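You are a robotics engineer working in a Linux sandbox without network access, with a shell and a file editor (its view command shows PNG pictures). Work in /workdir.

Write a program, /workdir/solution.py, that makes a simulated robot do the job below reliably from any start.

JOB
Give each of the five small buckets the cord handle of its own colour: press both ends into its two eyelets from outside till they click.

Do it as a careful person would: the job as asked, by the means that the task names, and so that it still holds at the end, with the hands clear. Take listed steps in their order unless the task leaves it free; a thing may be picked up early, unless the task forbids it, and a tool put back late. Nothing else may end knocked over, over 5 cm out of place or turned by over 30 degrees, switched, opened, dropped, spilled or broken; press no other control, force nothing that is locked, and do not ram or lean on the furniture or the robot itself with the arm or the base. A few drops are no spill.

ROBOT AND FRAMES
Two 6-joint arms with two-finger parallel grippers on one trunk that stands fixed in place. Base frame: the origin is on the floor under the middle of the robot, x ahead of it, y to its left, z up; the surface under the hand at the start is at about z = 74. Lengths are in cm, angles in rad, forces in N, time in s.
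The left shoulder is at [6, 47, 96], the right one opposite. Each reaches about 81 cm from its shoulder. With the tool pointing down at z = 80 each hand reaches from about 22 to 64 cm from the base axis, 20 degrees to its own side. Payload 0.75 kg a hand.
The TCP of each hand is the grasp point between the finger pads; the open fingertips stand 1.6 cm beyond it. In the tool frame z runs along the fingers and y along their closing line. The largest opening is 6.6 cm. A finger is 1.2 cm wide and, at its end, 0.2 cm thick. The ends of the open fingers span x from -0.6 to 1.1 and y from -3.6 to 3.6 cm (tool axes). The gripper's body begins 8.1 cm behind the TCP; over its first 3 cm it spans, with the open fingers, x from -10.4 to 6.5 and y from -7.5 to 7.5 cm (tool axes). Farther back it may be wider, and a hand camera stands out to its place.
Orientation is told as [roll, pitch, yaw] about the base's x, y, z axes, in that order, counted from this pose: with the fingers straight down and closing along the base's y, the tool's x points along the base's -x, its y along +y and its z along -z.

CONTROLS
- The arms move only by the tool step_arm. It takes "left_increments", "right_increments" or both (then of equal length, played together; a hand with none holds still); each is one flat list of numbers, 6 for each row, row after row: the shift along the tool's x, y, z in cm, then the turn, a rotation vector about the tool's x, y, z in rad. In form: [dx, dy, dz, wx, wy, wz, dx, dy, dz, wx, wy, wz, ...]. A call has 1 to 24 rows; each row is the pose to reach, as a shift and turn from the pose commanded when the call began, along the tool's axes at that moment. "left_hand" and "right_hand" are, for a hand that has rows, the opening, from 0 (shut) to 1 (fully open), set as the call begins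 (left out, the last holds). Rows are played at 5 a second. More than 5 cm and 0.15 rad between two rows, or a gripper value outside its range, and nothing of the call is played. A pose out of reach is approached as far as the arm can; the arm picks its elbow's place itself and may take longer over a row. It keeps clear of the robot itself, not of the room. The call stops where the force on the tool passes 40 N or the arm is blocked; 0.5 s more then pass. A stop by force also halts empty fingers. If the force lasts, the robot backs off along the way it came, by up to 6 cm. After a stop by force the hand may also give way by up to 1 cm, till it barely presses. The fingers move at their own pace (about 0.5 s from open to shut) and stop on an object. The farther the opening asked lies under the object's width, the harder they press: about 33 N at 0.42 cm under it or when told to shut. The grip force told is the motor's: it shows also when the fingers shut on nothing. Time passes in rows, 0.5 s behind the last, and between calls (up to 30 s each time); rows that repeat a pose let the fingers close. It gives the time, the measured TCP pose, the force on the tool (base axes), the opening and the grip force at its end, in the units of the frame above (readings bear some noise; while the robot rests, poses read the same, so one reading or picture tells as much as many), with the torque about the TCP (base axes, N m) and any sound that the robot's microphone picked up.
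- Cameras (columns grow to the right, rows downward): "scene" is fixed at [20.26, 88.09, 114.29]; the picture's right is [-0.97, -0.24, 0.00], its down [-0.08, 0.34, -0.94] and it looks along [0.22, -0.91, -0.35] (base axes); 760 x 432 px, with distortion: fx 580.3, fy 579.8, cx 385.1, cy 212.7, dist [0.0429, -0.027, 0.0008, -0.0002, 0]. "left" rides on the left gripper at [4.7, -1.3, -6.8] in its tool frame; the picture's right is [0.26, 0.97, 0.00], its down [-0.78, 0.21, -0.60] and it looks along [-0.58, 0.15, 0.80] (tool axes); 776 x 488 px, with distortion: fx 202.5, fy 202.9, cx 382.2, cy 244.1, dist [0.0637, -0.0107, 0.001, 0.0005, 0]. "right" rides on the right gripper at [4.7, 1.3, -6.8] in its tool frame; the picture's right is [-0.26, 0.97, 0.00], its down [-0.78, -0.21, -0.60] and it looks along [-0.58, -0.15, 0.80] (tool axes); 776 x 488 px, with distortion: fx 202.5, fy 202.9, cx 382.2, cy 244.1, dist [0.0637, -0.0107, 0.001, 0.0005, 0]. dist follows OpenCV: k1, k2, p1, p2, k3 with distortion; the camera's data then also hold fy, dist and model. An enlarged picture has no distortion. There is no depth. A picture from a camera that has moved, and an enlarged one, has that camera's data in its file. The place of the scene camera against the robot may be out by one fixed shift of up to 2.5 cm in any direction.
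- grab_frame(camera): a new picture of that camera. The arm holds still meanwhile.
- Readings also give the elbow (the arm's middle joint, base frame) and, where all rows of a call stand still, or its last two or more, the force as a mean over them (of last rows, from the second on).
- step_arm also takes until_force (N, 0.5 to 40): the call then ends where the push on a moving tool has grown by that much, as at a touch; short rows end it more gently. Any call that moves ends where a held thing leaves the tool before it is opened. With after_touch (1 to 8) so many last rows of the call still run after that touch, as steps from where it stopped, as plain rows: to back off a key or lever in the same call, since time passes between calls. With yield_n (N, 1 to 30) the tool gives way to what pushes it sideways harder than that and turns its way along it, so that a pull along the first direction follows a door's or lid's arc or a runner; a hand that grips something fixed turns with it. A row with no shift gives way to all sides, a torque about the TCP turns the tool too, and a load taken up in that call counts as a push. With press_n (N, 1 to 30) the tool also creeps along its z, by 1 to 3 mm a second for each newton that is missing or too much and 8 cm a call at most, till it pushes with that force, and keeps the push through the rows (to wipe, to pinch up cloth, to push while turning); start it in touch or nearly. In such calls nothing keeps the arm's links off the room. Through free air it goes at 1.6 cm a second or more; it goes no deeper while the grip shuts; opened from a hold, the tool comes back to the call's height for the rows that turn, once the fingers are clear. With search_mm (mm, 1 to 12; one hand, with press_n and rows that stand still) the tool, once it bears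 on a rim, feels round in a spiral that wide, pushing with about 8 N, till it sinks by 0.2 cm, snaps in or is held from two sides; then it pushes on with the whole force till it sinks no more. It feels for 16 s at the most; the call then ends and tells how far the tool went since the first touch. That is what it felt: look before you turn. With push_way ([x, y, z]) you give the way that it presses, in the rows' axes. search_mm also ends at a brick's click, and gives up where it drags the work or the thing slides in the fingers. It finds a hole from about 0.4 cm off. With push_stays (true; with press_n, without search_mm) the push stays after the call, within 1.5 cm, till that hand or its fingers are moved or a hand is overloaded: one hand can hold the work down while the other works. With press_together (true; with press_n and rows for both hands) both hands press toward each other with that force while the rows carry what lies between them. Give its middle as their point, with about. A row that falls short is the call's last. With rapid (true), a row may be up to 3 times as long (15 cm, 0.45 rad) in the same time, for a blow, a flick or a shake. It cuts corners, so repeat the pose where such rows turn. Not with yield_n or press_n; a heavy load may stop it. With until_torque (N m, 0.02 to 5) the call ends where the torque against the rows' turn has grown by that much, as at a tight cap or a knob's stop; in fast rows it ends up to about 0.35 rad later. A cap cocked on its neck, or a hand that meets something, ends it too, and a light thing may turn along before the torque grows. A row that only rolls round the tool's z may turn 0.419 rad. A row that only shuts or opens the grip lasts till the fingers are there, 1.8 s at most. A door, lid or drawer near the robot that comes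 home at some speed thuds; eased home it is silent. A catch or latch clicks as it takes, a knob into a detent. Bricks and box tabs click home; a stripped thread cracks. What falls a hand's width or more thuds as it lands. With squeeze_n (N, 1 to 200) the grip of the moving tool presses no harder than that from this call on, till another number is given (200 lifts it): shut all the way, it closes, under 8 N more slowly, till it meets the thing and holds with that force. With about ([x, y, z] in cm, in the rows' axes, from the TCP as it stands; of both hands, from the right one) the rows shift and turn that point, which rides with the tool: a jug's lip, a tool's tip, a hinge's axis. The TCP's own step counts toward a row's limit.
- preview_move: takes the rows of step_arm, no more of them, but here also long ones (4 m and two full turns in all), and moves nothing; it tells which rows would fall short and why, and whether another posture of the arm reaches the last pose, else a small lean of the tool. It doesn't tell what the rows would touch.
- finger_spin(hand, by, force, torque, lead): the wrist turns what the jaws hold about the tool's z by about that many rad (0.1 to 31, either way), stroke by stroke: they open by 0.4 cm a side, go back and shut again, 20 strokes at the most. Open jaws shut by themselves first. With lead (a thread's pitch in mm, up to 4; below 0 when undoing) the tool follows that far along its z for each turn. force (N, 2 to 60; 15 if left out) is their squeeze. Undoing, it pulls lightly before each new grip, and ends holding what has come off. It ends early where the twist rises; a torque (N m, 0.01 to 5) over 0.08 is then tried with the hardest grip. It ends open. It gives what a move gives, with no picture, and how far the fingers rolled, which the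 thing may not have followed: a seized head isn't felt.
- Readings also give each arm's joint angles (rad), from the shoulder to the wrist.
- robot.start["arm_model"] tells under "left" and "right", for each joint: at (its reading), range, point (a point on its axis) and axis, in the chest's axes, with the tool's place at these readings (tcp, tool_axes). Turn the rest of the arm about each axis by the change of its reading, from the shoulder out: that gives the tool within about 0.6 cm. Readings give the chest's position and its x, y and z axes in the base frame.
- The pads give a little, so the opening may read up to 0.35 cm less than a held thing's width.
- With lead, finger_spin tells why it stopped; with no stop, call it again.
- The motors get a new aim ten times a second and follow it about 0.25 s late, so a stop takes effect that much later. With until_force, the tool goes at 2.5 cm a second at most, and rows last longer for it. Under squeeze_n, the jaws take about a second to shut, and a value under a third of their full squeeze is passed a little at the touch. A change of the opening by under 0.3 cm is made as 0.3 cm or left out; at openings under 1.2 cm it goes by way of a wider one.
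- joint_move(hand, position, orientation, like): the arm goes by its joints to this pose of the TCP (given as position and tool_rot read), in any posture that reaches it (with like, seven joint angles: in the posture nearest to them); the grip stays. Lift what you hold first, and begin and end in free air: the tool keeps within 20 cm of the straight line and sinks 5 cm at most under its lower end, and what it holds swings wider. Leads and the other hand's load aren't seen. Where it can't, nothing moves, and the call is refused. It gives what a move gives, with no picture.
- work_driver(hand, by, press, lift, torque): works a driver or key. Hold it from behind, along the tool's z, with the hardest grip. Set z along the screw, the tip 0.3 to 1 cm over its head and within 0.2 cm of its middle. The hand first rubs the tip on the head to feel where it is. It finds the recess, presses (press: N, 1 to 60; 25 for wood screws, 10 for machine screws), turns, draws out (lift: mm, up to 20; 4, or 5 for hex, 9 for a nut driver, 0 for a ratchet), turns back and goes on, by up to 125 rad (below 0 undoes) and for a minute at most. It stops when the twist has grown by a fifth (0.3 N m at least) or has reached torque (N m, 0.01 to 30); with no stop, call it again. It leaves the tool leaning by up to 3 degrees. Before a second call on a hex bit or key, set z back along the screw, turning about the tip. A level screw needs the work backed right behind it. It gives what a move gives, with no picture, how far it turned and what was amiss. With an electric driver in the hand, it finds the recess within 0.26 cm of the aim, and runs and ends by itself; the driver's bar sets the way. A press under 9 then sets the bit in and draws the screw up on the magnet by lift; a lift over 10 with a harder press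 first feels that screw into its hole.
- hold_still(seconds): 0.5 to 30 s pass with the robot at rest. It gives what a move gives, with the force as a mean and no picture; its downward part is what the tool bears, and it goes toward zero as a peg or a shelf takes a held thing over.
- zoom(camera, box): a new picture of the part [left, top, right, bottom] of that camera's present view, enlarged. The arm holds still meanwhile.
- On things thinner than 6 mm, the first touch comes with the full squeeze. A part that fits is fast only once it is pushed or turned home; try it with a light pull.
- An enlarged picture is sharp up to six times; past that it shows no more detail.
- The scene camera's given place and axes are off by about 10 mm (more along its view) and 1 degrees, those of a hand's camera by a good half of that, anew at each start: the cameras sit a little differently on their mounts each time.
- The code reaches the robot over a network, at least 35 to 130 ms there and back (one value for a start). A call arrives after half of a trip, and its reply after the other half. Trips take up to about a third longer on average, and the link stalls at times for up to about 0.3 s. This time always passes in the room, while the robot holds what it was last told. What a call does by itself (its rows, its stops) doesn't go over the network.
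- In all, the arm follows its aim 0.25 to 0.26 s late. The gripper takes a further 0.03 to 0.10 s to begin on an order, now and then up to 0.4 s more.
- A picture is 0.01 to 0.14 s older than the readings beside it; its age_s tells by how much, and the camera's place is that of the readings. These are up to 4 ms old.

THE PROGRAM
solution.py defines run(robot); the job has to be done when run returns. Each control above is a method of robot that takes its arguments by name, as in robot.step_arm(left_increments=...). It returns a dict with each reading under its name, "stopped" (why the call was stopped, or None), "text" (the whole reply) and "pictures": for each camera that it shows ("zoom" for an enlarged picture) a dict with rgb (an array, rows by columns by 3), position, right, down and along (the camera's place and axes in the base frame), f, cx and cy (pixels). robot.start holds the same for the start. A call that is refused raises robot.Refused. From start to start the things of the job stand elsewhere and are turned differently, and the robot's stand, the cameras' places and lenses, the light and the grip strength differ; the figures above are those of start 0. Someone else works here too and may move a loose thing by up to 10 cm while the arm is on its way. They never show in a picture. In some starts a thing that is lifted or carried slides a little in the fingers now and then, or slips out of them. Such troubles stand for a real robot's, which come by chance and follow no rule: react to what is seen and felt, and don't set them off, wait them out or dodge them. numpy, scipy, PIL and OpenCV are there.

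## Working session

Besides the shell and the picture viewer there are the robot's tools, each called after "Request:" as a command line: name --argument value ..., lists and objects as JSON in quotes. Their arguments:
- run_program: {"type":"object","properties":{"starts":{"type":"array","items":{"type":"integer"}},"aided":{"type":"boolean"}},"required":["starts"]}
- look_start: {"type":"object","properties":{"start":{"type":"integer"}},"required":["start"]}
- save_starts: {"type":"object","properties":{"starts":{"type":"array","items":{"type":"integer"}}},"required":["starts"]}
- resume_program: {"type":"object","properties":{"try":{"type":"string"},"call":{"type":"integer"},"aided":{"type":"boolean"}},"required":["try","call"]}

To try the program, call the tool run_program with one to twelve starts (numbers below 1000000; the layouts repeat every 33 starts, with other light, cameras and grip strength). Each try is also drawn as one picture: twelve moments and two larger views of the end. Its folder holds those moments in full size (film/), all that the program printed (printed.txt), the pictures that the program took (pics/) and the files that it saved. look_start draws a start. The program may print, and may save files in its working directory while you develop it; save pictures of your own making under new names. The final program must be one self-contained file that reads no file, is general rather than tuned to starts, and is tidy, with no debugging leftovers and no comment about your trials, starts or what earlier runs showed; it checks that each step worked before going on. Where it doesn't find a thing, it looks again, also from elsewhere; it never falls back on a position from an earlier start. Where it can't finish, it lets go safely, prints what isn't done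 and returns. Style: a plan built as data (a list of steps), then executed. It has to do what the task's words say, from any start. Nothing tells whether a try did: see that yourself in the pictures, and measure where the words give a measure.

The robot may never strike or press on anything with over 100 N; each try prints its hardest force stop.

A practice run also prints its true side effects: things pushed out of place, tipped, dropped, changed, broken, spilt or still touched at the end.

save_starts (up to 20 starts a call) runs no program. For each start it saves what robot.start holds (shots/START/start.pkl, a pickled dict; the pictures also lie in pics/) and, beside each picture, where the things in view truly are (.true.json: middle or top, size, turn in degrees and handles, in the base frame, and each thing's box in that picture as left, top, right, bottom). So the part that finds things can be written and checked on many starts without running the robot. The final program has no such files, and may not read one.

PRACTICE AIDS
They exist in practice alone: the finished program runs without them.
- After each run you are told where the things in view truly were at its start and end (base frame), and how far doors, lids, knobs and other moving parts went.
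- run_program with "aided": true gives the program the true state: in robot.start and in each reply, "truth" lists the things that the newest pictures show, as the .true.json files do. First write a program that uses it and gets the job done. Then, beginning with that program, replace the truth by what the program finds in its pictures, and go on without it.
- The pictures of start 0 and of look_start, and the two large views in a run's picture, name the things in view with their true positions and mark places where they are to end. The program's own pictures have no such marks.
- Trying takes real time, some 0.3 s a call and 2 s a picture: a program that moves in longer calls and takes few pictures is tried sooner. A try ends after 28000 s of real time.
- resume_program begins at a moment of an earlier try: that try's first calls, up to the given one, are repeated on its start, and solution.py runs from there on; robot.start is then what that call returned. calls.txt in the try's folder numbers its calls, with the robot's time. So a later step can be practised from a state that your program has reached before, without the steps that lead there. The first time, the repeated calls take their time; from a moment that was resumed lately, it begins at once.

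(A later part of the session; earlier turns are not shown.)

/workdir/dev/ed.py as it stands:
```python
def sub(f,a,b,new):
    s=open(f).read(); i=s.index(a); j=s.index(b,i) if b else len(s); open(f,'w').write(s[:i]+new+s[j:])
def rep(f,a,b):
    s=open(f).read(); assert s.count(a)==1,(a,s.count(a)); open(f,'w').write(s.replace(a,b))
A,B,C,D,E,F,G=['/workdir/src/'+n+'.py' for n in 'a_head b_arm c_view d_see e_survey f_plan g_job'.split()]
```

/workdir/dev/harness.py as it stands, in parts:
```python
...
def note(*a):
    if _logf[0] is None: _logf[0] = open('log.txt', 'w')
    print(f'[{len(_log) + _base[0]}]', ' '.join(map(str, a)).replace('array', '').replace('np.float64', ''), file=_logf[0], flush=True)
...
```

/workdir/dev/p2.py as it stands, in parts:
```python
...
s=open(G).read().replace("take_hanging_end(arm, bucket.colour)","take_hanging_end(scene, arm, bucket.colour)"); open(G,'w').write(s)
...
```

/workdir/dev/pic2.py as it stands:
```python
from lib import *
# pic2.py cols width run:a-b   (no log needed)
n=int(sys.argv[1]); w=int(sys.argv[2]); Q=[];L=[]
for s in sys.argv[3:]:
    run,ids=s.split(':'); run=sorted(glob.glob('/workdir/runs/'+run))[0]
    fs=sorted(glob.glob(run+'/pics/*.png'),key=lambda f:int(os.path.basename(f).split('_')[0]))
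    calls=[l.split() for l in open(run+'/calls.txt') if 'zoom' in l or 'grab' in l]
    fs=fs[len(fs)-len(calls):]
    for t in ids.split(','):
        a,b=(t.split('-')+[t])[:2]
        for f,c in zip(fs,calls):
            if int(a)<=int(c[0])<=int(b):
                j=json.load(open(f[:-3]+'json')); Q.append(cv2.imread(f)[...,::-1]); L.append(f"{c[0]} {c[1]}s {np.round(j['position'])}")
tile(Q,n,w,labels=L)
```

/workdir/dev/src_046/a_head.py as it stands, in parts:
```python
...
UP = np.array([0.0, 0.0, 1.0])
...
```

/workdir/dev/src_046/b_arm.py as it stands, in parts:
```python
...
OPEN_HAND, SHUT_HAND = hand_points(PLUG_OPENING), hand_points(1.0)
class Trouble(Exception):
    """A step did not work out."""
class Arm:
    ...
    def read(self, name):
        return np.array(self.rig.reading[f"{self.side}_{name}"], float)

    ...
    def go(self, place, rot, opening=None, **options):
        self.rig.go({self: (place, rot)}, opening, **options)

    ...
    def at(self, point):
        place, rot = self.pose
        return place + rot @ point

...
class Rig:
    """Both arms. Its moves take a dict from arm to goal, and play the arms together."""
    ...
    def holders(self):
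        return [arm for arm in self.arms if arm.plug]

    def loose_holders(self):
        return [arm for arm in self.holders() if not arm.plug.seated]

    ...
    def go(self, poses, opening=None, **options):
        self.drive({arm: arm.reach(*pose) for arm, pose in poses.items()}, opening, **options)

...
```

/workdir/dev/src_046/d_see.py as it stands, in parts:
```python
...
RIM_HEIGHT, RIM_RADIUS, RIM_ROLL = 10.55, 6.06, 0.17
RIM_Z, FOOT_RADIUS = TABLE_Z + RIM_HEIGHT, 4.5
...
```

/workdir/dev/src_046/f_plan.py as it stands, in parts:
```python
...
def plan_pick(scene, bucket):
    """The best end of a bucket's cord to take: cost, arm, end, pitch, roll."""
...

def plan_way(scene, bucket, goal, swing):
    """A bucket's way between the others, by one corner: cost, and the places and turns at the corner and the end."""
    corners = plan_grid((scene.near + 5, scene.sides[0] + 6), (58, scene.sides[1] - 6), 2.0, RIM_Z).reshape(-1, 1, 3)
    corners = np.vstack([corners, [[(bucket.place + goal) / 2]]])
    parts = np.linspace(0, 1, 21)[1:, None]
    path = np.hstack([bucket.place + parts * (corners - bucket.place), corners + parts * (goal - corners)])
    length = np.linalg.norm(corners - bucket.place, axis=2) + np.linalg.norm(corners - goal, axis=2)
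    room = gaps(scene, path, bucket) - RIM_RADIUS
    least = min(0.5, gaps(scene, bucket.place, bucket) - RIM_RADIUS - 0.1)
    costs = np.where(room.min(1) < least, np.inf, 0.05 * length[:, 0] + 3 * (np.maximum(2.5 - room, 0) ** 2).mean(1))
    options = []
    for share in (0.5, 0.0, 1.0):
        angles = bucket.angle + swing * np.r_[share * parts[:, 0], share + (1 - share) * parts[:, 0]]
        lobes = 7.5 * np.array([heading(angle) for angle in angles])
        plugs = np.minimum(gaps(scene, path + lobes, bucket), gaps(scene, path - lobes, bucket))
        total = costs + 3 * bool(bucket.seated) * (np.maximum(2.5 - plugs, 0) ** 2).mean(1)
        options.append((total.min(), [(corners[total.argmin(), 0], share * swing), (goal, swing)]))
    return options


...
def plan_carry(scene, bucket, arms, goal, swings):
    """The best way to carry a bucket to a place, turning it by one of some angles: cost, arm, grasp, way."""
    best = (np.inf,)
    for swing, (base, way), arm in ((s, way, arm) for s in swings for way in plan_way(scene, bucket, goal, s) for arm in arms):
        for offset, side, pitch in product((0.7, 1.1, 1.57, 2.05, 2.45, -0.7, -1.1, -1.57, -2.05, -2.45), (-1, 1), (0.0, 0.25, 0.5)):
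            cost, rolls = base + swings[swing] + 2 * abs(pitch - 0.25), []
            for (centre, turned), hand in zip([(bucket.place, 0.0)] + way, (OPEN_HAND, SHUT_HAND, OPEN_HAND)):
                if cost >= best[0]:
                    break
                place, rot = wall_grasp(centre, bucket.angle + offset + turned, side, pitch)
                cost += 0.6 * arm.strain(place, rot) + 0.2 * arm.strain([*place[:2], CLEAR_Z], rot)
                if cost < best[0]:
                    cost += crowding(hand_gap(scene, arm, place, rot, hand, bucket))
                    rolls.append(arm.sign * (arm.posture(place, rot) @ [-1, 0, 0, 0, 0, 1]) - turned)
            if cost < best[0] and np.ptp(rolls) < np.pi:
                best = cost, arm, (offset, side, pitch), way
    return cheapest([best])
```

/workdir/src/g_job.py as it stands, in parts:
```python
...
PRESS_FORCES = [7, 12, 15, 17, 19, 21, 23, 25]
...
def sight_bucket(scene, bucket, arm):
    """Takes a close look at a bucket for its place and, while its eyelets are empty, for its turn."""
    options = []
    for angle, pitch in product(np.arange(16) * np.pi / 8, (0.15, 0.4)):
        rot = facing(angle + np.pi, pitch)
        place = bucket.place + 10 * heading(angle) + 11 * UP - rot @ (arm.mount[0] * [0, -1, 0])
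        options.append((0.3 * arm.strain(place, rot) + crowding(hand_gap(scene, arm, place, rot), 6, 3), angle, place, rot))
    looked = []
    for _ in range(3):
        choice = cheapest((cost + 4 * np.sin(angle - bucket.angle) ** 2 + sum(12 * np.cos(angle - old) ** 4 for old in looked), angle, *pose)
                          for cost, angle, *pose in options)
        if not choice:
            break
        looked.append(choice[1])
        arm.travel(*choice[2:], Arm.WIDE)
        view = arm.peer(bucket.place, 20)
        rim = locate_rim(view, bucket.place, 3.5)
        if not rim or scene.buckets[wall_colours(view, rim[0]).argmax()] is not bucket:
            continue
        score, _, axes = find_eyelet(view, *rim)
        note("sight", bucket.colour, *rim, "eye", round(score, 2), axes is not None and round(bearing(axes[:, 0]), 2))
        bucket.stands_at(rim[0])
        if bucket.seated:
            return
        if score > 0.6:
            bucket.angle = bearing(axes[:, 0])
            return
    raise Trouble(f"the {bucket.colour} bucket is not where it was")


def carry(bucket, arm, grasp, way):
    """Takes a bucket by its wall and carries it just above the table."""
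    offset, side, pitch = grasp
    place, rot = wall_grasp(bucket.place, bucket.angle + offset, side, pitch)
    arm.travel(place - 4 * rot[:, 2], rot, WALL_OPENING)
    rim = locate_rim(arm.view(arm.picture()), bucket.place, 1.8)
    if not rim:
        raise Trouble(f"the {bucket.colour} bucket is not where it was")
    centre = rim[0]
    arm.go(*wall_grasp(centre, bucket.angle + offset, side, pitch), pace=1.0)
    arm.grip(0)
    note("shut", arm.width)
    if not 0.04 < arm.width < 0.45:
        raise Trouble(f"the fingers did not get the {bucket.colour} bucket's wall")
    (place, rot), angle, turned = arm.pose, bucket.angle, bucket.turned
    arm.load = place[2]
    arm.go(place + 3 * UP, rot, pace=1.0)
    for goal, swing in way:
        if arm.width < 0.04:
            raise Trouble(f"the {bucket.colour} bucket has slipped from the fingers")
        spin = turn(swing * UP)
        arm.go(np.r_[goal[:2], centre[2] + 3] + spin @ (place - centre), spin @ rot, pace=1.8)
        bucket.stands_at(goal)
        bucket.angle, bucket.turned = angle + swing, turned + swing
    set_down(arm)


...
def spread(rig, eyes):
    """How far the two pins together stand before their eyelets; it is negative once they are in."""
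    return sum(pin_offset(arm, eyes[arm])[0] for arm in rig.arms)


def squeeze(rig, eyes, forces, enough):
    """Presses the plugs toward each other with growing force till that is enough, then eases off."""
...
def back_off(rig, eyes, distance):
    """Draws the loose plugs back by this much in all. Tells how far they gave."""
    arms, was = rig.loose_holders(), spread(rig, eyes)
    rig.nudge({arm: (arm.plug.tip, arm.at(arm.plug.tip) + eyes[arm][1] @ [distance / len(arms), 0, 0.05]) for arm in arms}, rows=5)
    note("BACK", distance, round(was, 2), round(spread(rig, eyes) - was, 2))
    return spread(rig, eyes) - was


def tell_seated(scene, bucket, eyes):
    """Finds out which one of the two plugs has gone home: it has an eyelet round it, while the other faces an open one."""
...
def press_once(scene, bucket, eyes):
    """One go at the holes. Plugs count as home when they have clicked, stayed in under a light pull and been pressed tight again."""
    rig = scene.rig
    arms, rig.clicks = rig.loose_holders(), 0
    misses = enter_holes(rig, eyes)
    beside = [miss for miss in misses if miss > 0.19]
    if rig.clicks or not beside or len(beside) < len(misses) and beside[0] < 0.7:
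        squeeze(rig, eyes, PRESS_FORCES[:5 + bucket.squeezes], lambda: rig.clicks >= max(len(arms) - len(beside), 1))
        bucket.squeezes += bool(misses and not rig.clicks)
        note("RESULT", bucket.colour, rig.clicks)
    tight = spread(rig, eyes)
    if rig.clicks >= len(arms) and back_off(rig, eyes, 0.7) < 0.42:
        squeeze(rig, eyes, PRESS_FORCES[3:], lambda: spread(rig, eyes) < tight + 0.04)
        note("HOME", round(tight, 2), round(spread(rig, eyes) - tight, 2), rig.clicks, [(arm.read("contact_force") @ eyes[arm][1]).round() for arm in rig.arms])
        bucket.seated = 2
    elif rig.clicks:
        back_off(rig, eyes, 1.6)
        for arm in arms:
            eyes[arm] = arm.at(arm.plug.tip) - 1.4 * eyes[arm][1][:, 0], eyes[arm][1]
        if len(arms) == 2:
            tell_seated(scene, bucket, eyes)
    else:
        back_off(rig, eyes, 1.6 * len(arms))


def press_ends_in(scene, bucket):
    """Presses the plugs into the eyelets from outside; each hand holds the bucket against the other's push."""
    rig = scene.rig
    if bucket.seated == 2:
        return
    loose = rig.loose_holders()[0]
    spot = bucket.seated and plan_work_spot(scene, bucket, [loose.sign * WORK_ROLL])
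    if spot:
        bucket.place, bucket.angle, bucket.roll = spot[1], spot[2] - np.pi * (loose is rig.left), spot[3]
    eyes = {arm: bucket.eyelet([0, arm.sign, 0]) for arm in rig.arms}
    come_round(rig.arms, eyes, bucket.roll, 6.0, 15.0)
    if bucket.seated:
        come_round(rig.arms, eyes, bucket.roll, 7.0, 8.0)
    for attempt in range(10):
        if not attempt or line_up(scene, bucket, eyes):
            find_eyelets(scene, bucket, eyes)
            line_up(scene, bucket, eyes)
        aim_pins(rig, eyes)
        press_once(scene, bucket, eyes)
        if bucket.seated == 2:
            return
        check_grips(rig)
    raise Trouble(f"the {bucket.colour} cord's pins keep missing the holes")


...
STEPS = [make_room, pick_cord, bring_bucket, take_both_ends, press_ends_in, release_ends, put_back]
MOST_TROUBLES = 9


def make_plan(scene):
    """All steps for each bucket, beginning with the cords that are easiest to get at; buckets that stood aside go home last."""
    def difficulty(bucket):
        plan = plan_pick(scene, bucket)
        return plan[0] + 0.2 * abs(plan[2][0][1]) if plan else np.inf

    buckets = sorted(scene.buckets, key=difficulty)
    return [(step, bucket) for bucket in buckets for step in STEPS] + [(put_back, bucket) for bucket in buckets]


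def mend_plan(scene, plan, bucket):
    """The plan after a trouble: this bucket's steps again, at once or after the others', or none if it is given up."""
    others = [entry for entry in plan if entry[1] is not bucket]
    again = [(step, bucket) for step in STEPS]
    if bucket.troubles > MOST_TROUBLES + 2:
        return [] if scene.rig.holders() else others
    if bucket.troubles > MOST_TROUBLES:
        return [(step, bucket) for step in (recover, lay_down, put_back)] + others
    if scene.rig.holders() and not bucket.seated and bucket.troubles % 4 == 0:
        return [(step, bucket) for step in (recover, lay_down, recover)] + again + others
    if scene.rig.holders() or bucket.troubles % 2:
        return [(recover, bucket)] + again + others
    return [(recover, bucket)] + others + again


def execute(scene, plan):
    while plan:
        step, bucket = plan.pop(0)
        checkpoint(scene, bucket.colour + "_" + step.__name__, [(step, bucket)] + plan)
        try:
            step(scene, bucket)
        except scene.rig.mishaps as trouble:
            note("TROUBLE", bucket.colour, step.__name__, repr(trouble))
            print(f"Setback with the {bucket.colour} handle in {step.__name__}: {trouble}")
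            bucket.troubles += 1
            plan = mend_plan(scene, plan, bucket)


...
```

View /workdir/runs/047_start253/film.png

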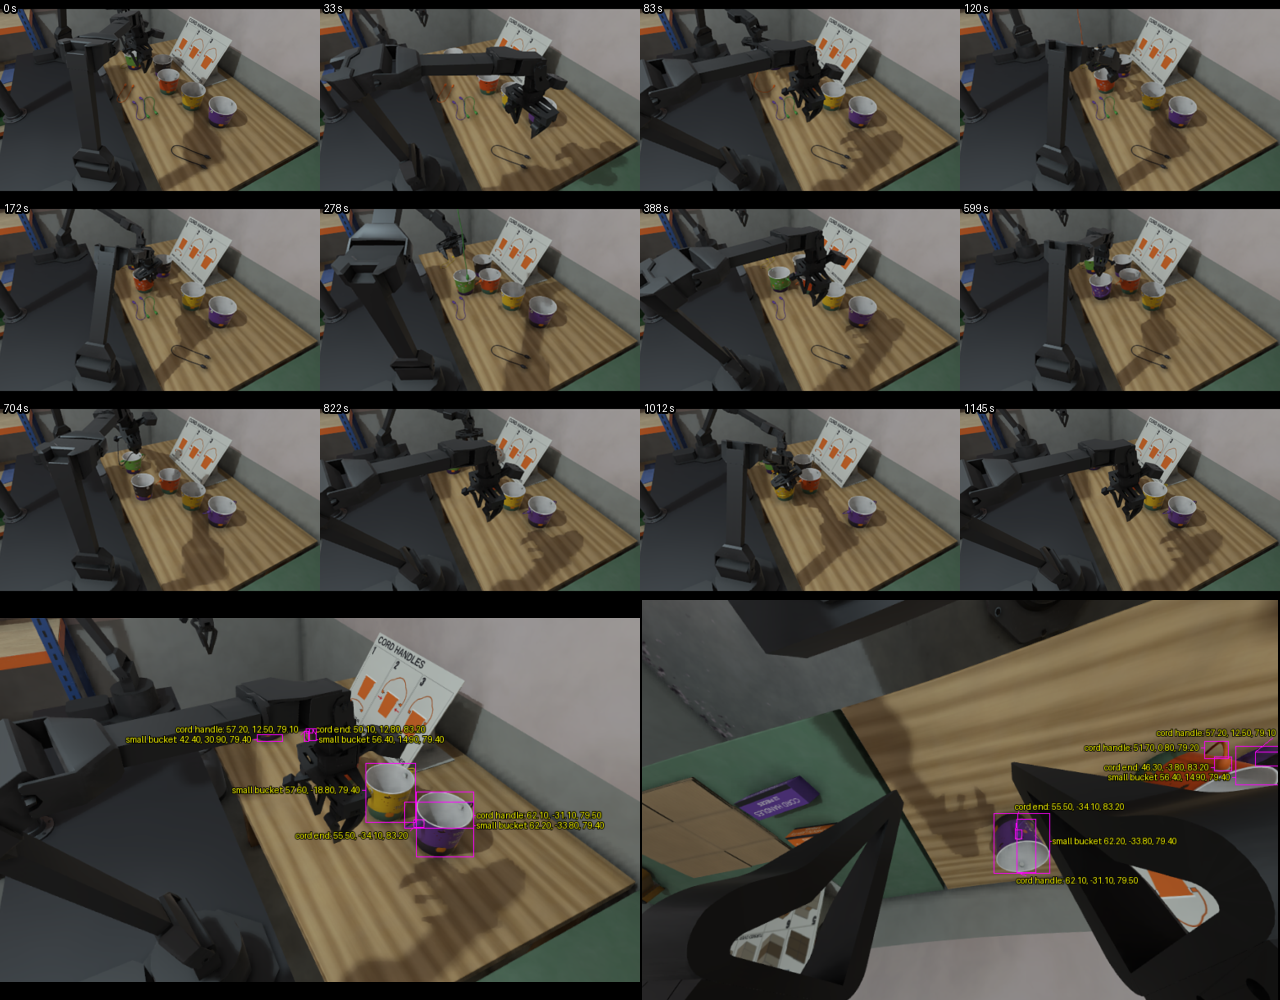

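```bash
cd /workdir && ls runs/047_start253/film; grep -n "troubles" src/*.py dev/e9.py dev/res.py; cat dev/e9.py dev/mk.sh; sed -n 336,362p src/g_job.py
```

```text
00_0s.png
01_33s.png
02_83s.png
03_120s.png
04_172s.png
05_278s.png
06_388s.png
07_599s.png
08_704s.png
09_822s.png
10_1012s.png
11_1145s.png
src/e_survey.py:22:        self.taken, self.seated, self.squeezes, self.troubles = False, 0, 0, 0
src/g_job.py:206:        if np.linalg.norm((bucket.place - arm.shoulder)[:2]) > 71 or bucket.troubles > 1 and arm.sign * bucket.place[1] < 0:
src/g_job.py:617:        scene.look_again(varied(BUCKET_VIEWS + CORD_VIEWS + (SIDE_VIEWS if bucket.troubles > 1 else []), bucket.troubles))
src/g_job.py:638:    if bucket.troubles > MOST_TROUBLES + 2:
src/g_job.py:640:    if bucket.troubles > MOST_TROUBLES:
src/g_job.py:642:    if scene.rig.holders() and not bucket.seated and bucket.troubles % 4 == 0:
src/g_job.py:644:    if scene.rig.holders() or bucket.troubles % 2:
src/g_job.py:658:            bucket.troubles += 1
dev/e9.py:7:    execute(scene,plan); wind_up(scene); note('END',[(b.colour,b.seated,b.troubles) for b in scene.buckets]); checkpoint(scene,'end')
def _main(robot):
    cv2.setNumThreads(1)
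    if '_STATE' in globals():
        scene=load_state(robot,_STATE); plan=[(globals()[f],b) for f,b in scene.plan][:globals().get('_N',999)]
    else:
        scene=Scene(Rig(robot)); scene.survey(0); plan=make_plan(scene)
    execute(scene,plan); wind_up(scene); note('END',[(b.colour,b.seated,b.troubles) for b in scene.buckets]); checkpoint(scene,'end')
#!/bin/bash
cd /workdir; cat src/*.py dev/harness.py "$@" > solution.py; python3 -c "import ast;ast.parse(open('/workdir/solution.py').read())"
    """The tool's pose with its pin in line with an eyelet, at some offset in the eyelet's axes."""
    place, axes = eye
    rot = plug_grasp(place, -axes, np.clip(arm.plug.slope, 0.0, 0.45), roll)[1]
    return place + axes @ offset - rot @ arm.plug.tip, rot


def come_round(arms, eyes, roll, back, height):
    """Takes each loose pin to the robot's side of its eyelet, so that the cord hangs clear of the bucket.

    A hand that moves alone goes to the side that it leans to, or its body would meet the other's.
    """
    if len(arms) == 1 and arms[0].sign * roll < 0:
        back = -3.0 * (height > 5)
    offsets = {arm: [-PIN_LENGTH, 0, max(2 * (height - 8), 0.25)] if arm.plug.seated else [1.4, arm.sign * back, height] for arm in arms}
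    arms[0].rig.go({arm: pin_pose(arm, eyes[arm], roll, offsets[arm]) for arm in arms}, pace=2.0)
    check_grips(arms[0].rig)


def follow_bucket(scene, bucket, eyes):
    """Notes where the bucket has got to, which must still suit both hands."""
    if not bucket.seated:
        (left, left_axes), (right, right_axes) = (eyes[arm] for arm in scene.rig.arms)
        bucket.stands_at((left + right) / 2)
        bucket.angle = bearing(left_axes[:, 0] - right_axes[:, 0])
        if not stands_ready(scene, bucket):
            raise Trouble(f"the {bucket.colour} bucket has slid from its place")
```

```bash
cd /workdir/dev && OMP_NUM_THREADS=1 python3 pic2.py 3 540 047_start253:806-827
```

```text
(no output)
```

View /workdir/dev/m.jpg

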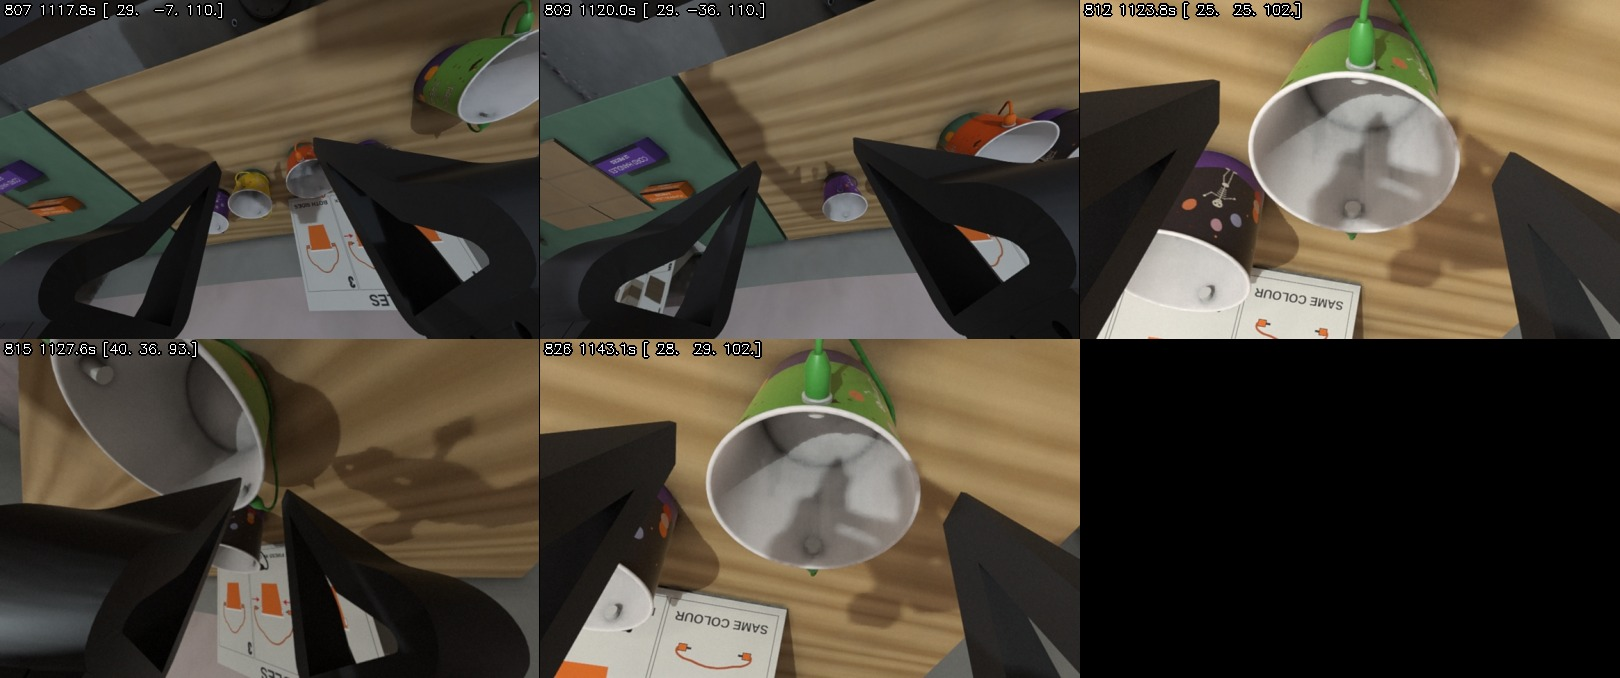

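```bash
cd /workdir/dev && OMP_NUM_THREADS=1 python3 pic2.py 3 540 047_start253:780-802
```

```text
(no output)
```

View /workdir/dev/m.jpg

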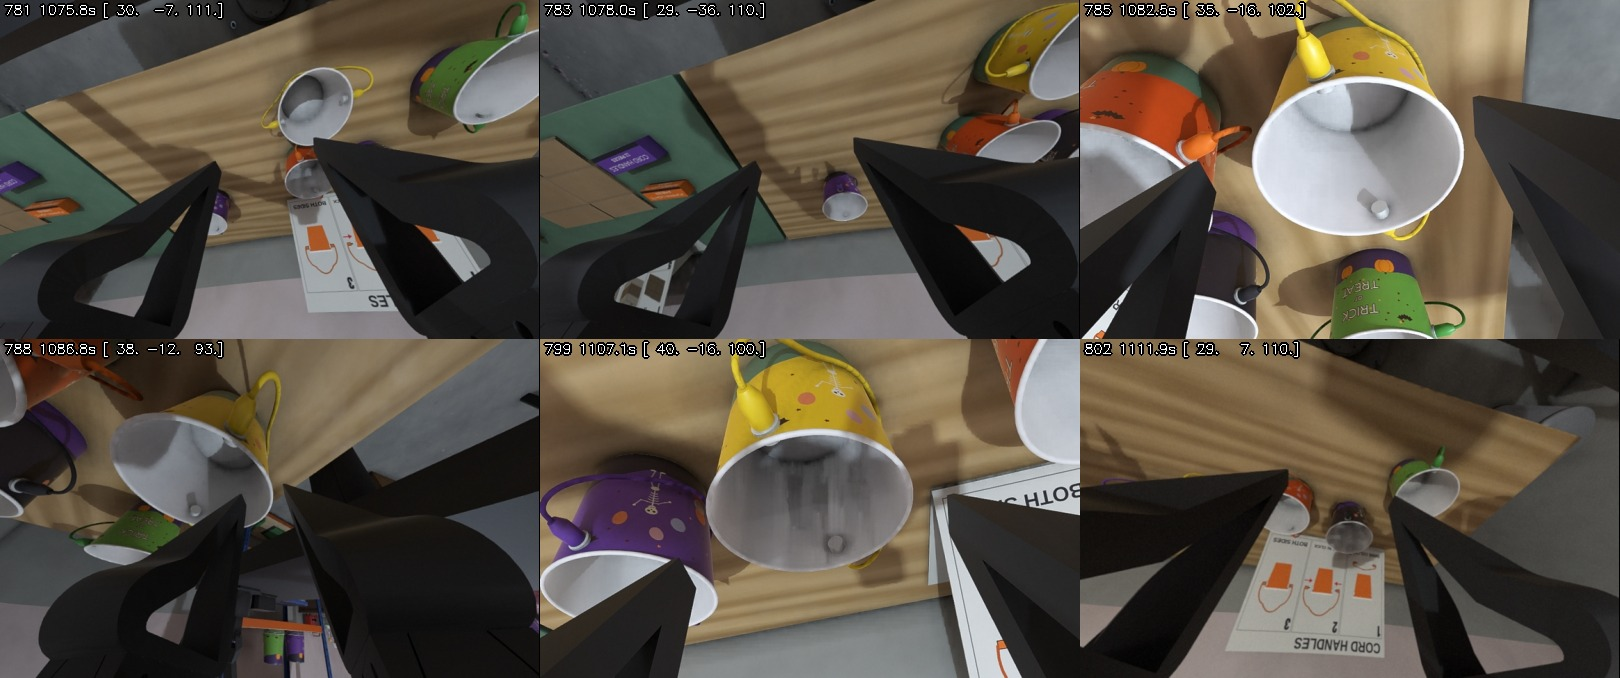

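```bash
cd /workdir && (grep -h "TROUBLE" runs/04[0-2]*/log.txt | sed -E "s/^\[[0-9]+\] TROUBLE [a-z]+ //; s/Trouble\(.//; s/.\)$//; s/ /: /"; grep -h "^Setback" runs/04[3-7]*/printed.txt | sed -E 's/.* handle in //') | sed -E 's/green|black|orange|yellow|purple/C/g; s/row [0-9]+//; s/(left|right) hand/hand/; s/\[.*\]//; s/; the comm.*//' | sort | uniq -c | sort -rn; ls -d runs/04[0-46-7]* | wc -l; for f in runs/04[0-6]*/log.txt; do grep -B3 "TROUBLE.*press_ends_in.*cut short" $f | grep -v "  to " | cut -c1-140 | sed "s|^|$(basename $(dirname $f)) |"; done
```

```text
     19 bring_bucket: the C bucket cannot be brought
     18 bring_bucket: the C bucket is not where it was
     12 press_ends_in: the C bucket has slid from its place
     11 press_ends_in: the plug has shifted in the hand
      9 take_both_ends: a move was cut short: stopped in  (hand): the arm was blocked
      9 pick_cord: the C cord's end points the other way
      6 make_room: the C bucket is not where it was
      5 press_ends_in: an eyelet of the C bucket was not found
      4 bring_bucket: the C bucket does not stand as it should
      2 take_both_ends: the fingers did not get the plug properly
      2 put_back: the C bucket is not where it was
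      2 bring_bucket: the C cord's end is not where it was
      1 take_both_ends: the plug has left the hand
      1 take_both_ends: the C cord's end is not where it was
      1 take_both_ends: the C cord's end hangs too crooked to be taken
      1 take_both_ends: a move was cut short: stopped in  (hand): the held thing left the tool
      1 release_ends: the hand cannot reach 
      1 press_ends_in: a move was cut short: stopped in  (hand): the held thing left the tool
      1 pick_cord: the C cord's end is not where it was
      1 bring_bucket: a move was cut short: stopped in  (hand): the held thing left the tool
73
```

```bash
cd /workdir && grep -c "bucket is not where it was" runs/04[0-2]*/log.txt runs/04[3-7]*/printed.txt | grep -v ":0"; grep -c "eyelet of" runs/04[0-2]*/log.txt runs/04[3-7]*/printed.txt | grep -v ":0"; grep -c "other way" runs/04[0-2]*/log.txt runs/04[3-7]*/printed.txt | grep -v ":0"; grep -hE "(carry|back) plan" runs/04[2-6]*/log.txt | sed -E 's/.*plan[^(]*\(+([0-9.]+).*/\1/' | sort -n | awk '{a[NR]=$1} END{print a[int(NR*.5)],a[int(NR*.9)],a[int(NR*.99)],a[NR],NR}'
```

```text
runs/041_start162/log.txt:16
runs/043_start201/printed.txt:10
runs/043_start201/printed.txt:1
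runs/043_start210/printed.txt:3
runs/044_start217/printed.txt:1
runs/041_start147/log.txt:1
runs/041_start152/log.txt:1
runs/042_start169/log.txt:1
runs/043_start202/printed.txt:1
runs/043_start208/printed.txt:1
runs/043_start211/printed.txt:1
runs/046_start224/printed.txt:1
runs/047_start257/printed.txt:2
2.3032183052944872 3.9426593448481597 6.51343509118693 10.933959810786453 397
```

```bash
cd /workdir/dev && python3 - <<'E'
from ed import *
rep(E,"self.taken, self.seated, self.squeezes, self.troubles = False, 0, 0, 0\n","self.taken, self.seated, self.squeezes, self.failed_steps = False, 0, 0, []\n\n    @property\n    def troubles(self):\n        return len(self.failed_steps)\n")
sub(G,"def make_plan(scene):","def execute",'''def make_plan(scene):
    """All steps for each bucket, beginning with the cords that are easiest to get at; buckets that stood aside go home last."""
    def difficulty(bucket):
        plan = plan_pick(scene, bucket)
        return plan[0] + 0.2 * abs(plan[2][0][1]) if plan else np.inf

    buckets = sorted(scene.buckets, key=difficulty)
    return [(step, bucket) for bucket in buckets for step in STEPS] + [(put_back, bucket) for bucket in buckets]


def mend_plan(scene, plan, bucket):
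    """The plan after a trouble: this bucket's steps again, at once or after the others', or none if it is given up."""
    def own(*steps):
        return [(step, bucket) for step in steps]

    others, holding, failed = [entry for entry in plan if entry[1] is not bucket], scene.rig.holders(), bucket.failed_steps[-1]
    if bucket.troubles > MOST_TROUBLES + 2:
        return [] if holding else others
    if bucket.troubles > MOST_TROUBLES:
        return own(recover, lay_down, put_back) + others
    first = own(recover)
    if holding and not bucket.seated and bucket.troubles % 4 == 0:
        first, holding = own(recover, lay_down, recover), []
    if holding or failed not in MAY_WAIT or bucket.failed_steps.count(failed) < 2:
        return first + own(*STEPS) + others
    if failed is not put_back:
        first += own(put_back)
    return first + others + own(*STEPS) + [(put_back, other) for other in scene.buckets]


''')
rep(G,"MOST_TROUBLES = 9\n","MAY_WAIT = [make_room, pick_cord, bring_bucket, put_back]  # these get easier as the other cords leave the table\nMOST_TROUBLES = 9\n")
rep(G,"bucket.troubles += 1","bucket.failed_steps.append(step)")
rep(G,'"""Takes a bucket by its wall and carries it just above the table."""','"""Takes a bucket by its wall and carries it just above the points of a way."""')
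rep(G,"arm.go(np.r_[goal[:2], centre[2] + 3] + spin @ (place - centre), spin @ rot, pace=1.8)","arm.go(goal + (centre[2] + 3 - RIM_Z) * UP + spin @ (place - centre), spin @ rot, pace=1.8)")
rep(F,'''def plan_way(scene, bucket, goal, swing):
    """A bucket's way between the others, by one corner: cost, and the places and turns at the corner and the end."""''','''def plan_ways(scene, bucket, goal, swing):
    """A bucket's ways between the others, by one corner, or if need be over them; each is a cost and a list of (place, turn)."""''')
rep(F,"for way in plan_way(scene","for way in plan_ways(scene")
rep(F,'''    options = []
    for share in (0.5, 0.0, 1.0):''','''    options = [(25.0, [(bucket.place + RIM_HEIGHT * UP, 0.0), (goal + RIM_HEIGHT * UP, swing), (goal, swing)])]
    for share in (0.5, 0.0, 1.0):''')
rep(F,"(OPEN_HAND, SHUT_HAND, OPEN_HAND)):","[OPEN_HAND] + [SHUT_HAND] * (len(way) - 1) + [OPEN_HAND]):")
sub(G,"    tight = spread(rig, eyes)\n","def press_ends_in",'''    tight = spread(rig, eyes)
    if rig.clicks >= len(arms) and back_off(rig, eyes, 0.7) < 0.42:
        squeeze(rig, eyes, PRESS_FORCES[3:], lambda: spread(rig, eyes) < tight + 0.04)
        note("HOME", round(tight, 2), round(spread(rig, eyes) - tight, 2), rig.clicks, [(arm.read("contact_force") @ eyes[arm][1]).round() for arm in rig.arms])
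        bucket.seated = 2
    elif rig.clicks:
        back_off(rig, eyes, 1.6)
        for arm in arms:
            eyes[arm] = arm.at(arm.plug.tip) - 1.4 * eyes[arm][1][:, 0], eyes[arm][1]
        if len(arms) == 2:
            tell_seated(scene, bucket, eyes)
    else:
        back_off(rig, eyes, 1.6 * len(arms))


''')
E
diff <(cat src_046/*.py) <(cat ../src/*.py) | head -120; grep -n "clicks" ../src/*.py | cut -c1-150; grep -h HEARD ../runs/04[2-6]*/log.txt | sed -E 's/^\[[0-9]+\] //; s/[0-9.]+/N/g' | sort | uniq -c | sort -rn | head
```

```text
858c858,862
<         self.taken, self.seated, self.squeezes, self.troubles = False, 0, 0, 0
---
>         self.taken, self.seated, self.squeezes, self.failed_steps = False, 0, 0, []
> 
>     @property
>     def troubles(self):
>         return len(self.failed_steps)
1194,1195c1198,1199
< def plan_way(scene, bucket, goal, swing):
<     """A bucket's way between the others, by one corner: cost, and the places and turns at the corner and the end."""
---
> def plan_ways(scene, bucket, goal, swing):
>     """A bucket's ways between the others, by one corner, or if need be over them; each is a cost and a list of (place, turn)."""
1204c1208
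<     options = []
---
>     options = [(25.0, [(bucket.place + RIM_HEIGHT * UP, 0.0), (goal + RIM_HEIGHT * UP, swing), (goal, swing)])]
1222c1226
<     for swing, (base, way), arm in ((s, way, arm) for s in swings for way in plan_way(scene, bucket, goal, s) for arm in arms):
---
>     for swing, (base, way), arm in ((s, way, arm) for s in swings for way in plan_ways(scene, bucket, goal, s) for arm in arms):
1225c1229
<             for (centre, turned), hand in zip([(bucket.place, 0.0)] + way, (OPEN_HAND, SHUT_HAND, OPEN_HAND)):
---
>             for (centre, turned), hand in zip([(bucket.place, 0.0)] + way, [OPEN_HAND] + [SHUT_HAND] * (len(way) - 1) + [OPEN_HAND]):
1238,1239c1242,1243
< HANGING = (35, 17, 128), np.pi / 2, -0.2, -0.8
< TAKING = (35, -14, 97), np.pi - 1.65, SLOPE - np.pi / 2, 0.0
---
> HANGING = (33, 14, 128), np.pi / 2, -0.2, -0.8
> TAKING = (33, -11, 97), np.pi - 1.65, SLOPE - np.pi / 2, 0.0
1296c1300
<         fit = fit_plug(view, np.array([0, 0, 1.1]) + 1.1 * axes[:, 0], axes, (0.3, 0.04, 0.25, 0.12, 0.04))
---
>         fit = fit_plug(view, np.array([0, 0, 1.1]) + 1.1 * axes[:, 0], axes, (0.3, 0.04, 0.25, 0.12, 0.012))
1400c1404
<     """Takes a bucket by its wall and carries it just above the table."""
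---
>     """Takes a bucket by its wall and carries it just above the points of a way."""
1420c1424
<         arm.go(np.r_[goal[:2], centre[2] + 3] + spin @ (place - centre), spin @ rot, pace=1.8)
---
>         arm.go(goal + (centre[2] + 3 - RIM_Z) * UP + spin @ (place - centre), spin @ rot, pace=1.8)
1855a1860
> MAY_WAIT = [make_room, pick_cord, bring_bucket, put_back]  # these get easier as the other cords leave the table
1871,1872c1876,1879
<     others = [entry for entry in plan if entry[1] is not bucket]
<     again = [(step, bucket) for step in STEPS]
---
>     def own(*steps):
>         return [(step, bucket) for step in steps]
> 
>     others, holding, failed = [entry for entry in plan if entry[1] is not bucket], scene.rig.holders(), bucket.failed_steps[-1]
1874c1881
<         return [] if scene.rig.holders() else others
---
>         return [] if holding else others
1876,1881c1883,1891
<         return [(step, bucket) for step in (recover, lay_down, put_back)] + others
<     if scene.rig.holders() and not bucket.seated and bucket.troubles % 4 == 0:
<         return [(step, bucket) for step in (recover, lay_down, recover)] + again + others
<     if scene.rig.holders() or bucket.troubles % 2:
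<         return [(recover, bucket)] + again + others
<     return [(recover, bucket)] + others + again
---
>         return own(recover, lay_down, put_back) + others
>     first = own(recover)
>     if holding and not bucket.seated and bucket.troubles % 4 == 0:
>         first, holding = own(recover, lay_down, recover), []
>     if holding or failed not in MAY_WAIT or bucket.failed_steps.count(failed) < 2:
>         return first + own(*STEPS) + others
>     if failed is not put_back:
>         first += own(put_back)
>     return first + others + own(*STEPS) + [(put_back, other) for other in scene.buckets]
1893c1903
<             bucket.troubles += 1
---
>             bucket.failed_steps.append(step)
../src/b_arm.py:245:        self.robot, self.reading, self.clicks = robot, robot.start, 0
../src/b_arm.py:261:        self.clicks += str(reply.get("heard")).count("snap")
../src/g_job.py:485:    arms, rig.clicks = rig.loose_holders(), 0
../src/g_job.py:488:    if rig.clicks or not beside or len(beside) < len(misses) and beside[0] < 0.7:
../src/g_job.py:489:        squeeze(rig, eyes, PRESS_FORCES[:5 + bucket.squeezes], lambda: rig.clicks >= max(len(arms) - len(beside), 1))
../src/g_job.py:490:        bucket.squeezes += bool(misses and not rig.clicks)
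../src/g_job.py:491:        note("RESULT", bucket.colour, rig.clicks)
../src/g_job.py:493:    if rig.clicks >= len(arms) and back_off(rig, eyes, 0.7) < 0.42:
../src/g_job.py:495:        note("HOME", round(tight, 2), round(spread(rig, eyes) - tight, 2), rig.clicks, [(arm.read("contact_force") @ eyes[arm][1])
../src/g_job.py:497:    elif rig.clicks:
    146 HEARD snap
    117 HEARD snap, snap
      1 HEARD thud
```

```bash
cd /workdir && diff <(cat dev/src_046/*.py) <(cat src/*.py) | grep -c '^[<>]'; sed -n '/^def tell_seated/,/^def release_ends/p;/^def recover/,$p' src/g_job.py; ls runs | tail -2
```

```text
52
def tell_seated(scene, bucket, eyes):
    """Finds out which one of the two plugs has gone home: it has an eyelet round it, while the other faces an open one."""
    def ringed(arm):
        face = arm.at(arm.plug.place)
        _, score, shown = find_washer(eyelet_view(arm, face, 4.0), face, eyes[arm][1], 0.3)
        return score - 0.5 * shown

    likely, bucket.seated = max(scene.rig.arms, key=ringed), 1
    for fast in (likely, likely.other, likely):
        fast.plug.seated, fast.other.plug.seated, bucket.angle = True, False, bearing(eyes[fast][1][:, 0])
        note("FAST", fast.side)
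        if not line_up(scene, bucket, eyes):
            break
    eyes[fast] = fast.at(fast.plug.place), eyes[fast][1]


def press_once(scene, bucket, eyes):
    """One go at the holes. Plugs count as home when they have clicked, stayed in under a light pull and been pressed tight again."""
    rig = scene.rig
    arms, rig.clicks = rig.loose_holders(), 0
    misses = enter_holes(rig, eyes)
    beside = [miss for miss in misses if miss > 0.19]
    if rig.clicks or not beside or len(beside) < len(misses) and beside[0] < 0.7:
        squeeze(rig, eyes, PRESS_FORCES[:5 + bucket.squeezes], lambda: rig.clicks >= max(len(arms) - len(beside), 1))
        bucket.squeezes += bool(misses and not rig.clicks)
        note("RESULT", bucket.colour, rig.clicks)
    tight = spread(rig, eyes)
    if rig.clicks >= len(arms) and back_off(rig, eyes, 0.7) < 0.42:
        squeeze(rig, eyes, PRESS_FORCES[3:], lambda: spread(rig, eyes) < tight + 0.04)
        note("HOME", round(tight, 2), round(spread(rig, eyes) - tight, 2), rig.clicks, [(arm.read("contact_force") @ eyes[arm][1]).round() for arm in rig.arms])
        bucket.seated = 2
    elif rig.clicks:
        back_off(rig, eyes, 1.6)
        for arm in arms:
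            eyes[arm] = arm.at(arm.plug.tip) - 1.4 * eyes[arm][1][:, 0], eyes[arm][1]
        if len(arms) == 2:
            tell_seated(scene, bucket, eyes)
    else:
        back_off(rig, eyes, 1.6 * len(arms))


def press_ends_in(scene, bucket):
    """Presses the plugs into the eyelets from outside; each hand holds the bucket against the other's push."""
    rig = scene.rig
    if bucket.seated == 2:
        return
    loose = rig.loose_holders()[0]
    spot = bucket.seated and plan_work_spot(scene, bucket, [loose.sign * WORK_ROLL])
    if spot:
        bucket.place, bucket.angle, bucket.roll = spot[1], spot[2] - np.pi * (loose is rig.left), spot[3]
    eyes = {arm: bucket.eyelet([0, arm.sign, 0]) for arm in rig.arms}
    come_round(rig.arms, eyes, bucket.roll, 6.0, 15.0)
    if bucket.seated:
        come_round(rig.arms, eyes, bucket.roll, 7.0, 8.0)
    for attempt in range(10):
        if not attempt or line_up(scene, bucket, eyes):
            find_eyelets(scene, bucket, eyes)
            line_up(scene, bucket, eyes)
        aim_pins(rig, eyes)
        press_once(scene, bucket, eyes)
        if bucket.seated == 2:
            return
        check_grips(rig)
    raise Trouble(f"the {bucket.colour} cord's pins keep missing the holes")


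def release_ends(scene, bucket):
def recover(scene, bucket):
    """Brings the hands into a known state after a trouble, and looks at the table again."""
    rig = scene.rig
    rig.wait(0.5)
    for arm in rig.arms:
        if arm.load is not None:
            set_down(arm)
        if arm.width < (0.75 if arm.plug else 2.0):
            let_go(arm)
    if bucket.seated == 2 or bucket.seated and rig.holders() == rig.loose_holders():
        release_ends(scene, bucket)
    if len(rig.holders()) == 2:
        hold_abreast(rig)
    else:
        bucket.taken = bool(rig.holders() or bucket.seated)
        for arm in rig.free_arms() + rig.holders():
            arm.park()
        scene.look_again(varied(BUCKET_VIEWS + CORD_VIEWS + (SIDE_VIEWS if bucket.troubles > 1 else []), bucket.troubles))


STEPS = [make_room, pick_cord, bring_bucket, take_both_ends, press_ends_in, release_ends, put_back]
MAY_WAIT = [make_room, pick_cord, bring_bucket, put_back]  # these get easier as the other cords leave the table
MOST_TROUBLES = 9


def make_plan(scene):
    """All steps for each bucket, beginning with the cords that are easiest to get at; buckets that stood aside go home last."""
    def difficulty(bucket):
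        plan = plan_pick(scene, bucket)
        return plan[0] + 0.2 * abs(plan[2][0][1]) if plan else np.inf

    buckets = sorted(scene.buckets, key=difficulty)
    return [(step, bucket) for bucket in buckets for step in STEPS] + [(put_back, bucket) for bucket in buckets]


def mend_plan(scene, plan, bucket):
    """The plan after a trouble: this bucket's steps again, at once or after the others', or none if it is given up."""
    def own(*steps):
        return [(step, bucket) for step in steps]

    others, holding, failed = [entry for entry in plan if entry[1] is not bucket], scene.rig.holders(), bucket.failed_steps[-1]
    if bucket.troubles > MOST_TROUBLES + 2:
        return [] if holding else others
    if bucket.troubles > MOST_TROUBLES:
        return own(recover, lay_down, put_back) + others
    first = own(recover)
    if holding and not bucket.seated and bucket.troubles % 4 == 0:
        first, holding = own(recover, lay_down, recover), []
    if holding or failed not in MAY_WAIT or bucket.failed_steps.count(failed) < 2:
        return first + own(*STEPS) + others
    if failed is not put_back:
        first += own(put_back)
    return first + others + own(*STEPS) + [(put_back, other) for other in scene.buckets]


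def execute(scene, plan):
    while plan:
        step, bucket = plan.pop(0)
        checkpoint(scene, bucket.colour + "_" + step.__name__, [(step, bucket)] + plan)
        try:
            step(scene, bucket)
        except scene.rig.mishaps as trouble:
            note("TROUBLE", bucket.colour, step.__name__, repr(trouble))
            print(f"Setback with the {bucket.colour} handle in {step.__name__}: {trouble}")
            bucket.failed_steps.append(step)
            plan = mend_plan(scene, plan, bucket)


def wind_up(scene):
    """Lets go, takes both hands clear and tells what is not done."""
    for arm in scene.rig.arms:
        with suppress(*scene.rig.mishaps):
            if arm.plug or arm.load:
                let_go(arm)
            arm.park()
    for bucket in scene.buckets:
        if bucket.seated < 2:
            print(f"Not done: the {bucket.colour} bucket's handle has {bucket.seated} of its 2 ends in.")


def run(robot):
    cv2.setNumThreads(1)
    scene = Scene(Rig(robot))
    for attempt in range(3):
        with suppress(*scene.rig.mishaps):
            scene.survey(attempt)
            execute(scene, make_plan(scene))
            break
    wind_up(scene)
047_start257
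047_start258
```

```bash
cd /workdir/dev && python3 - <<'E'
from ed import *
rep(G,'''def press_once(scene, bucket, eyes):
    """One go at the holes. Plugs count as home when they have clicked, stayed in under a light pull and been pressed tight again."""
    rig = scene.rig
''','''def press_once(rig, bucket, eyes):
    """One go at the holes. Plugs count as home when they have clicked, stayed in under a light pull and been pressed tight again."""
''')
rep(G,'''        if len(arms) == 2:
            tell_seated(scene, bucket, eyes)
''','')
rep(G,'''        press_once(scene, bucket, eyes)
        if bucket.seated == 2:
            return
''','''        try:
            press_once(rig, bucket, eyes)
        except Trouble:  # the clicks of a press that is cut short count for the plugs that are still held
            for arm in sorted(rig.loose_holders(), key=lambda arm: -arm.width)[:rig.clicks]:
                arm.plug.seated, bucket.seated = True, bucket.seated + 1
            raise
        if bucket.seated == 2:
            return
        if rig.clicks and not bucket.seated:
            tell_seated(scene, bucket, eyes)
''')
E
cat > e10.py <<'E'
# test of the plan's mending: software exceptions at random moves
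_main0=_main
def _main(robot):
    import sys
    rnd=np.random.default_rng(int(abs(robot.start['left_position'][0])*1000)+1)
    play0,ways0=Rig.play,plan_ways
    def play(s,routes,opening=None):
        play0(s,routes,opening)
        names=[f.name for f in _tb.extract_stack()]
        if 'execute' not in names or 'press_once' in names and s.clicks==1 and len(s.loose_holders())==2: return
        if rnd.random()<(1/130 if 'press_ends_in' in names else 1/60):
            raise Trouble('TEST in '+'>'.join(names[names.index('execute')+2:-1][:2]))
    Rig.play=play
    def ways(scene,bucket,goal,swing):
        o=ways0(scene,bucket,goal,swing)
        return [(-10.0,o[0][1])]+o[1:] if bucket.colour=='yellow' else o
    globals()['plan_ways']=ways
    _main0(robot)
E
./mk.sh dev/e9.py dev/e10.py
```

```text
(no output)
```

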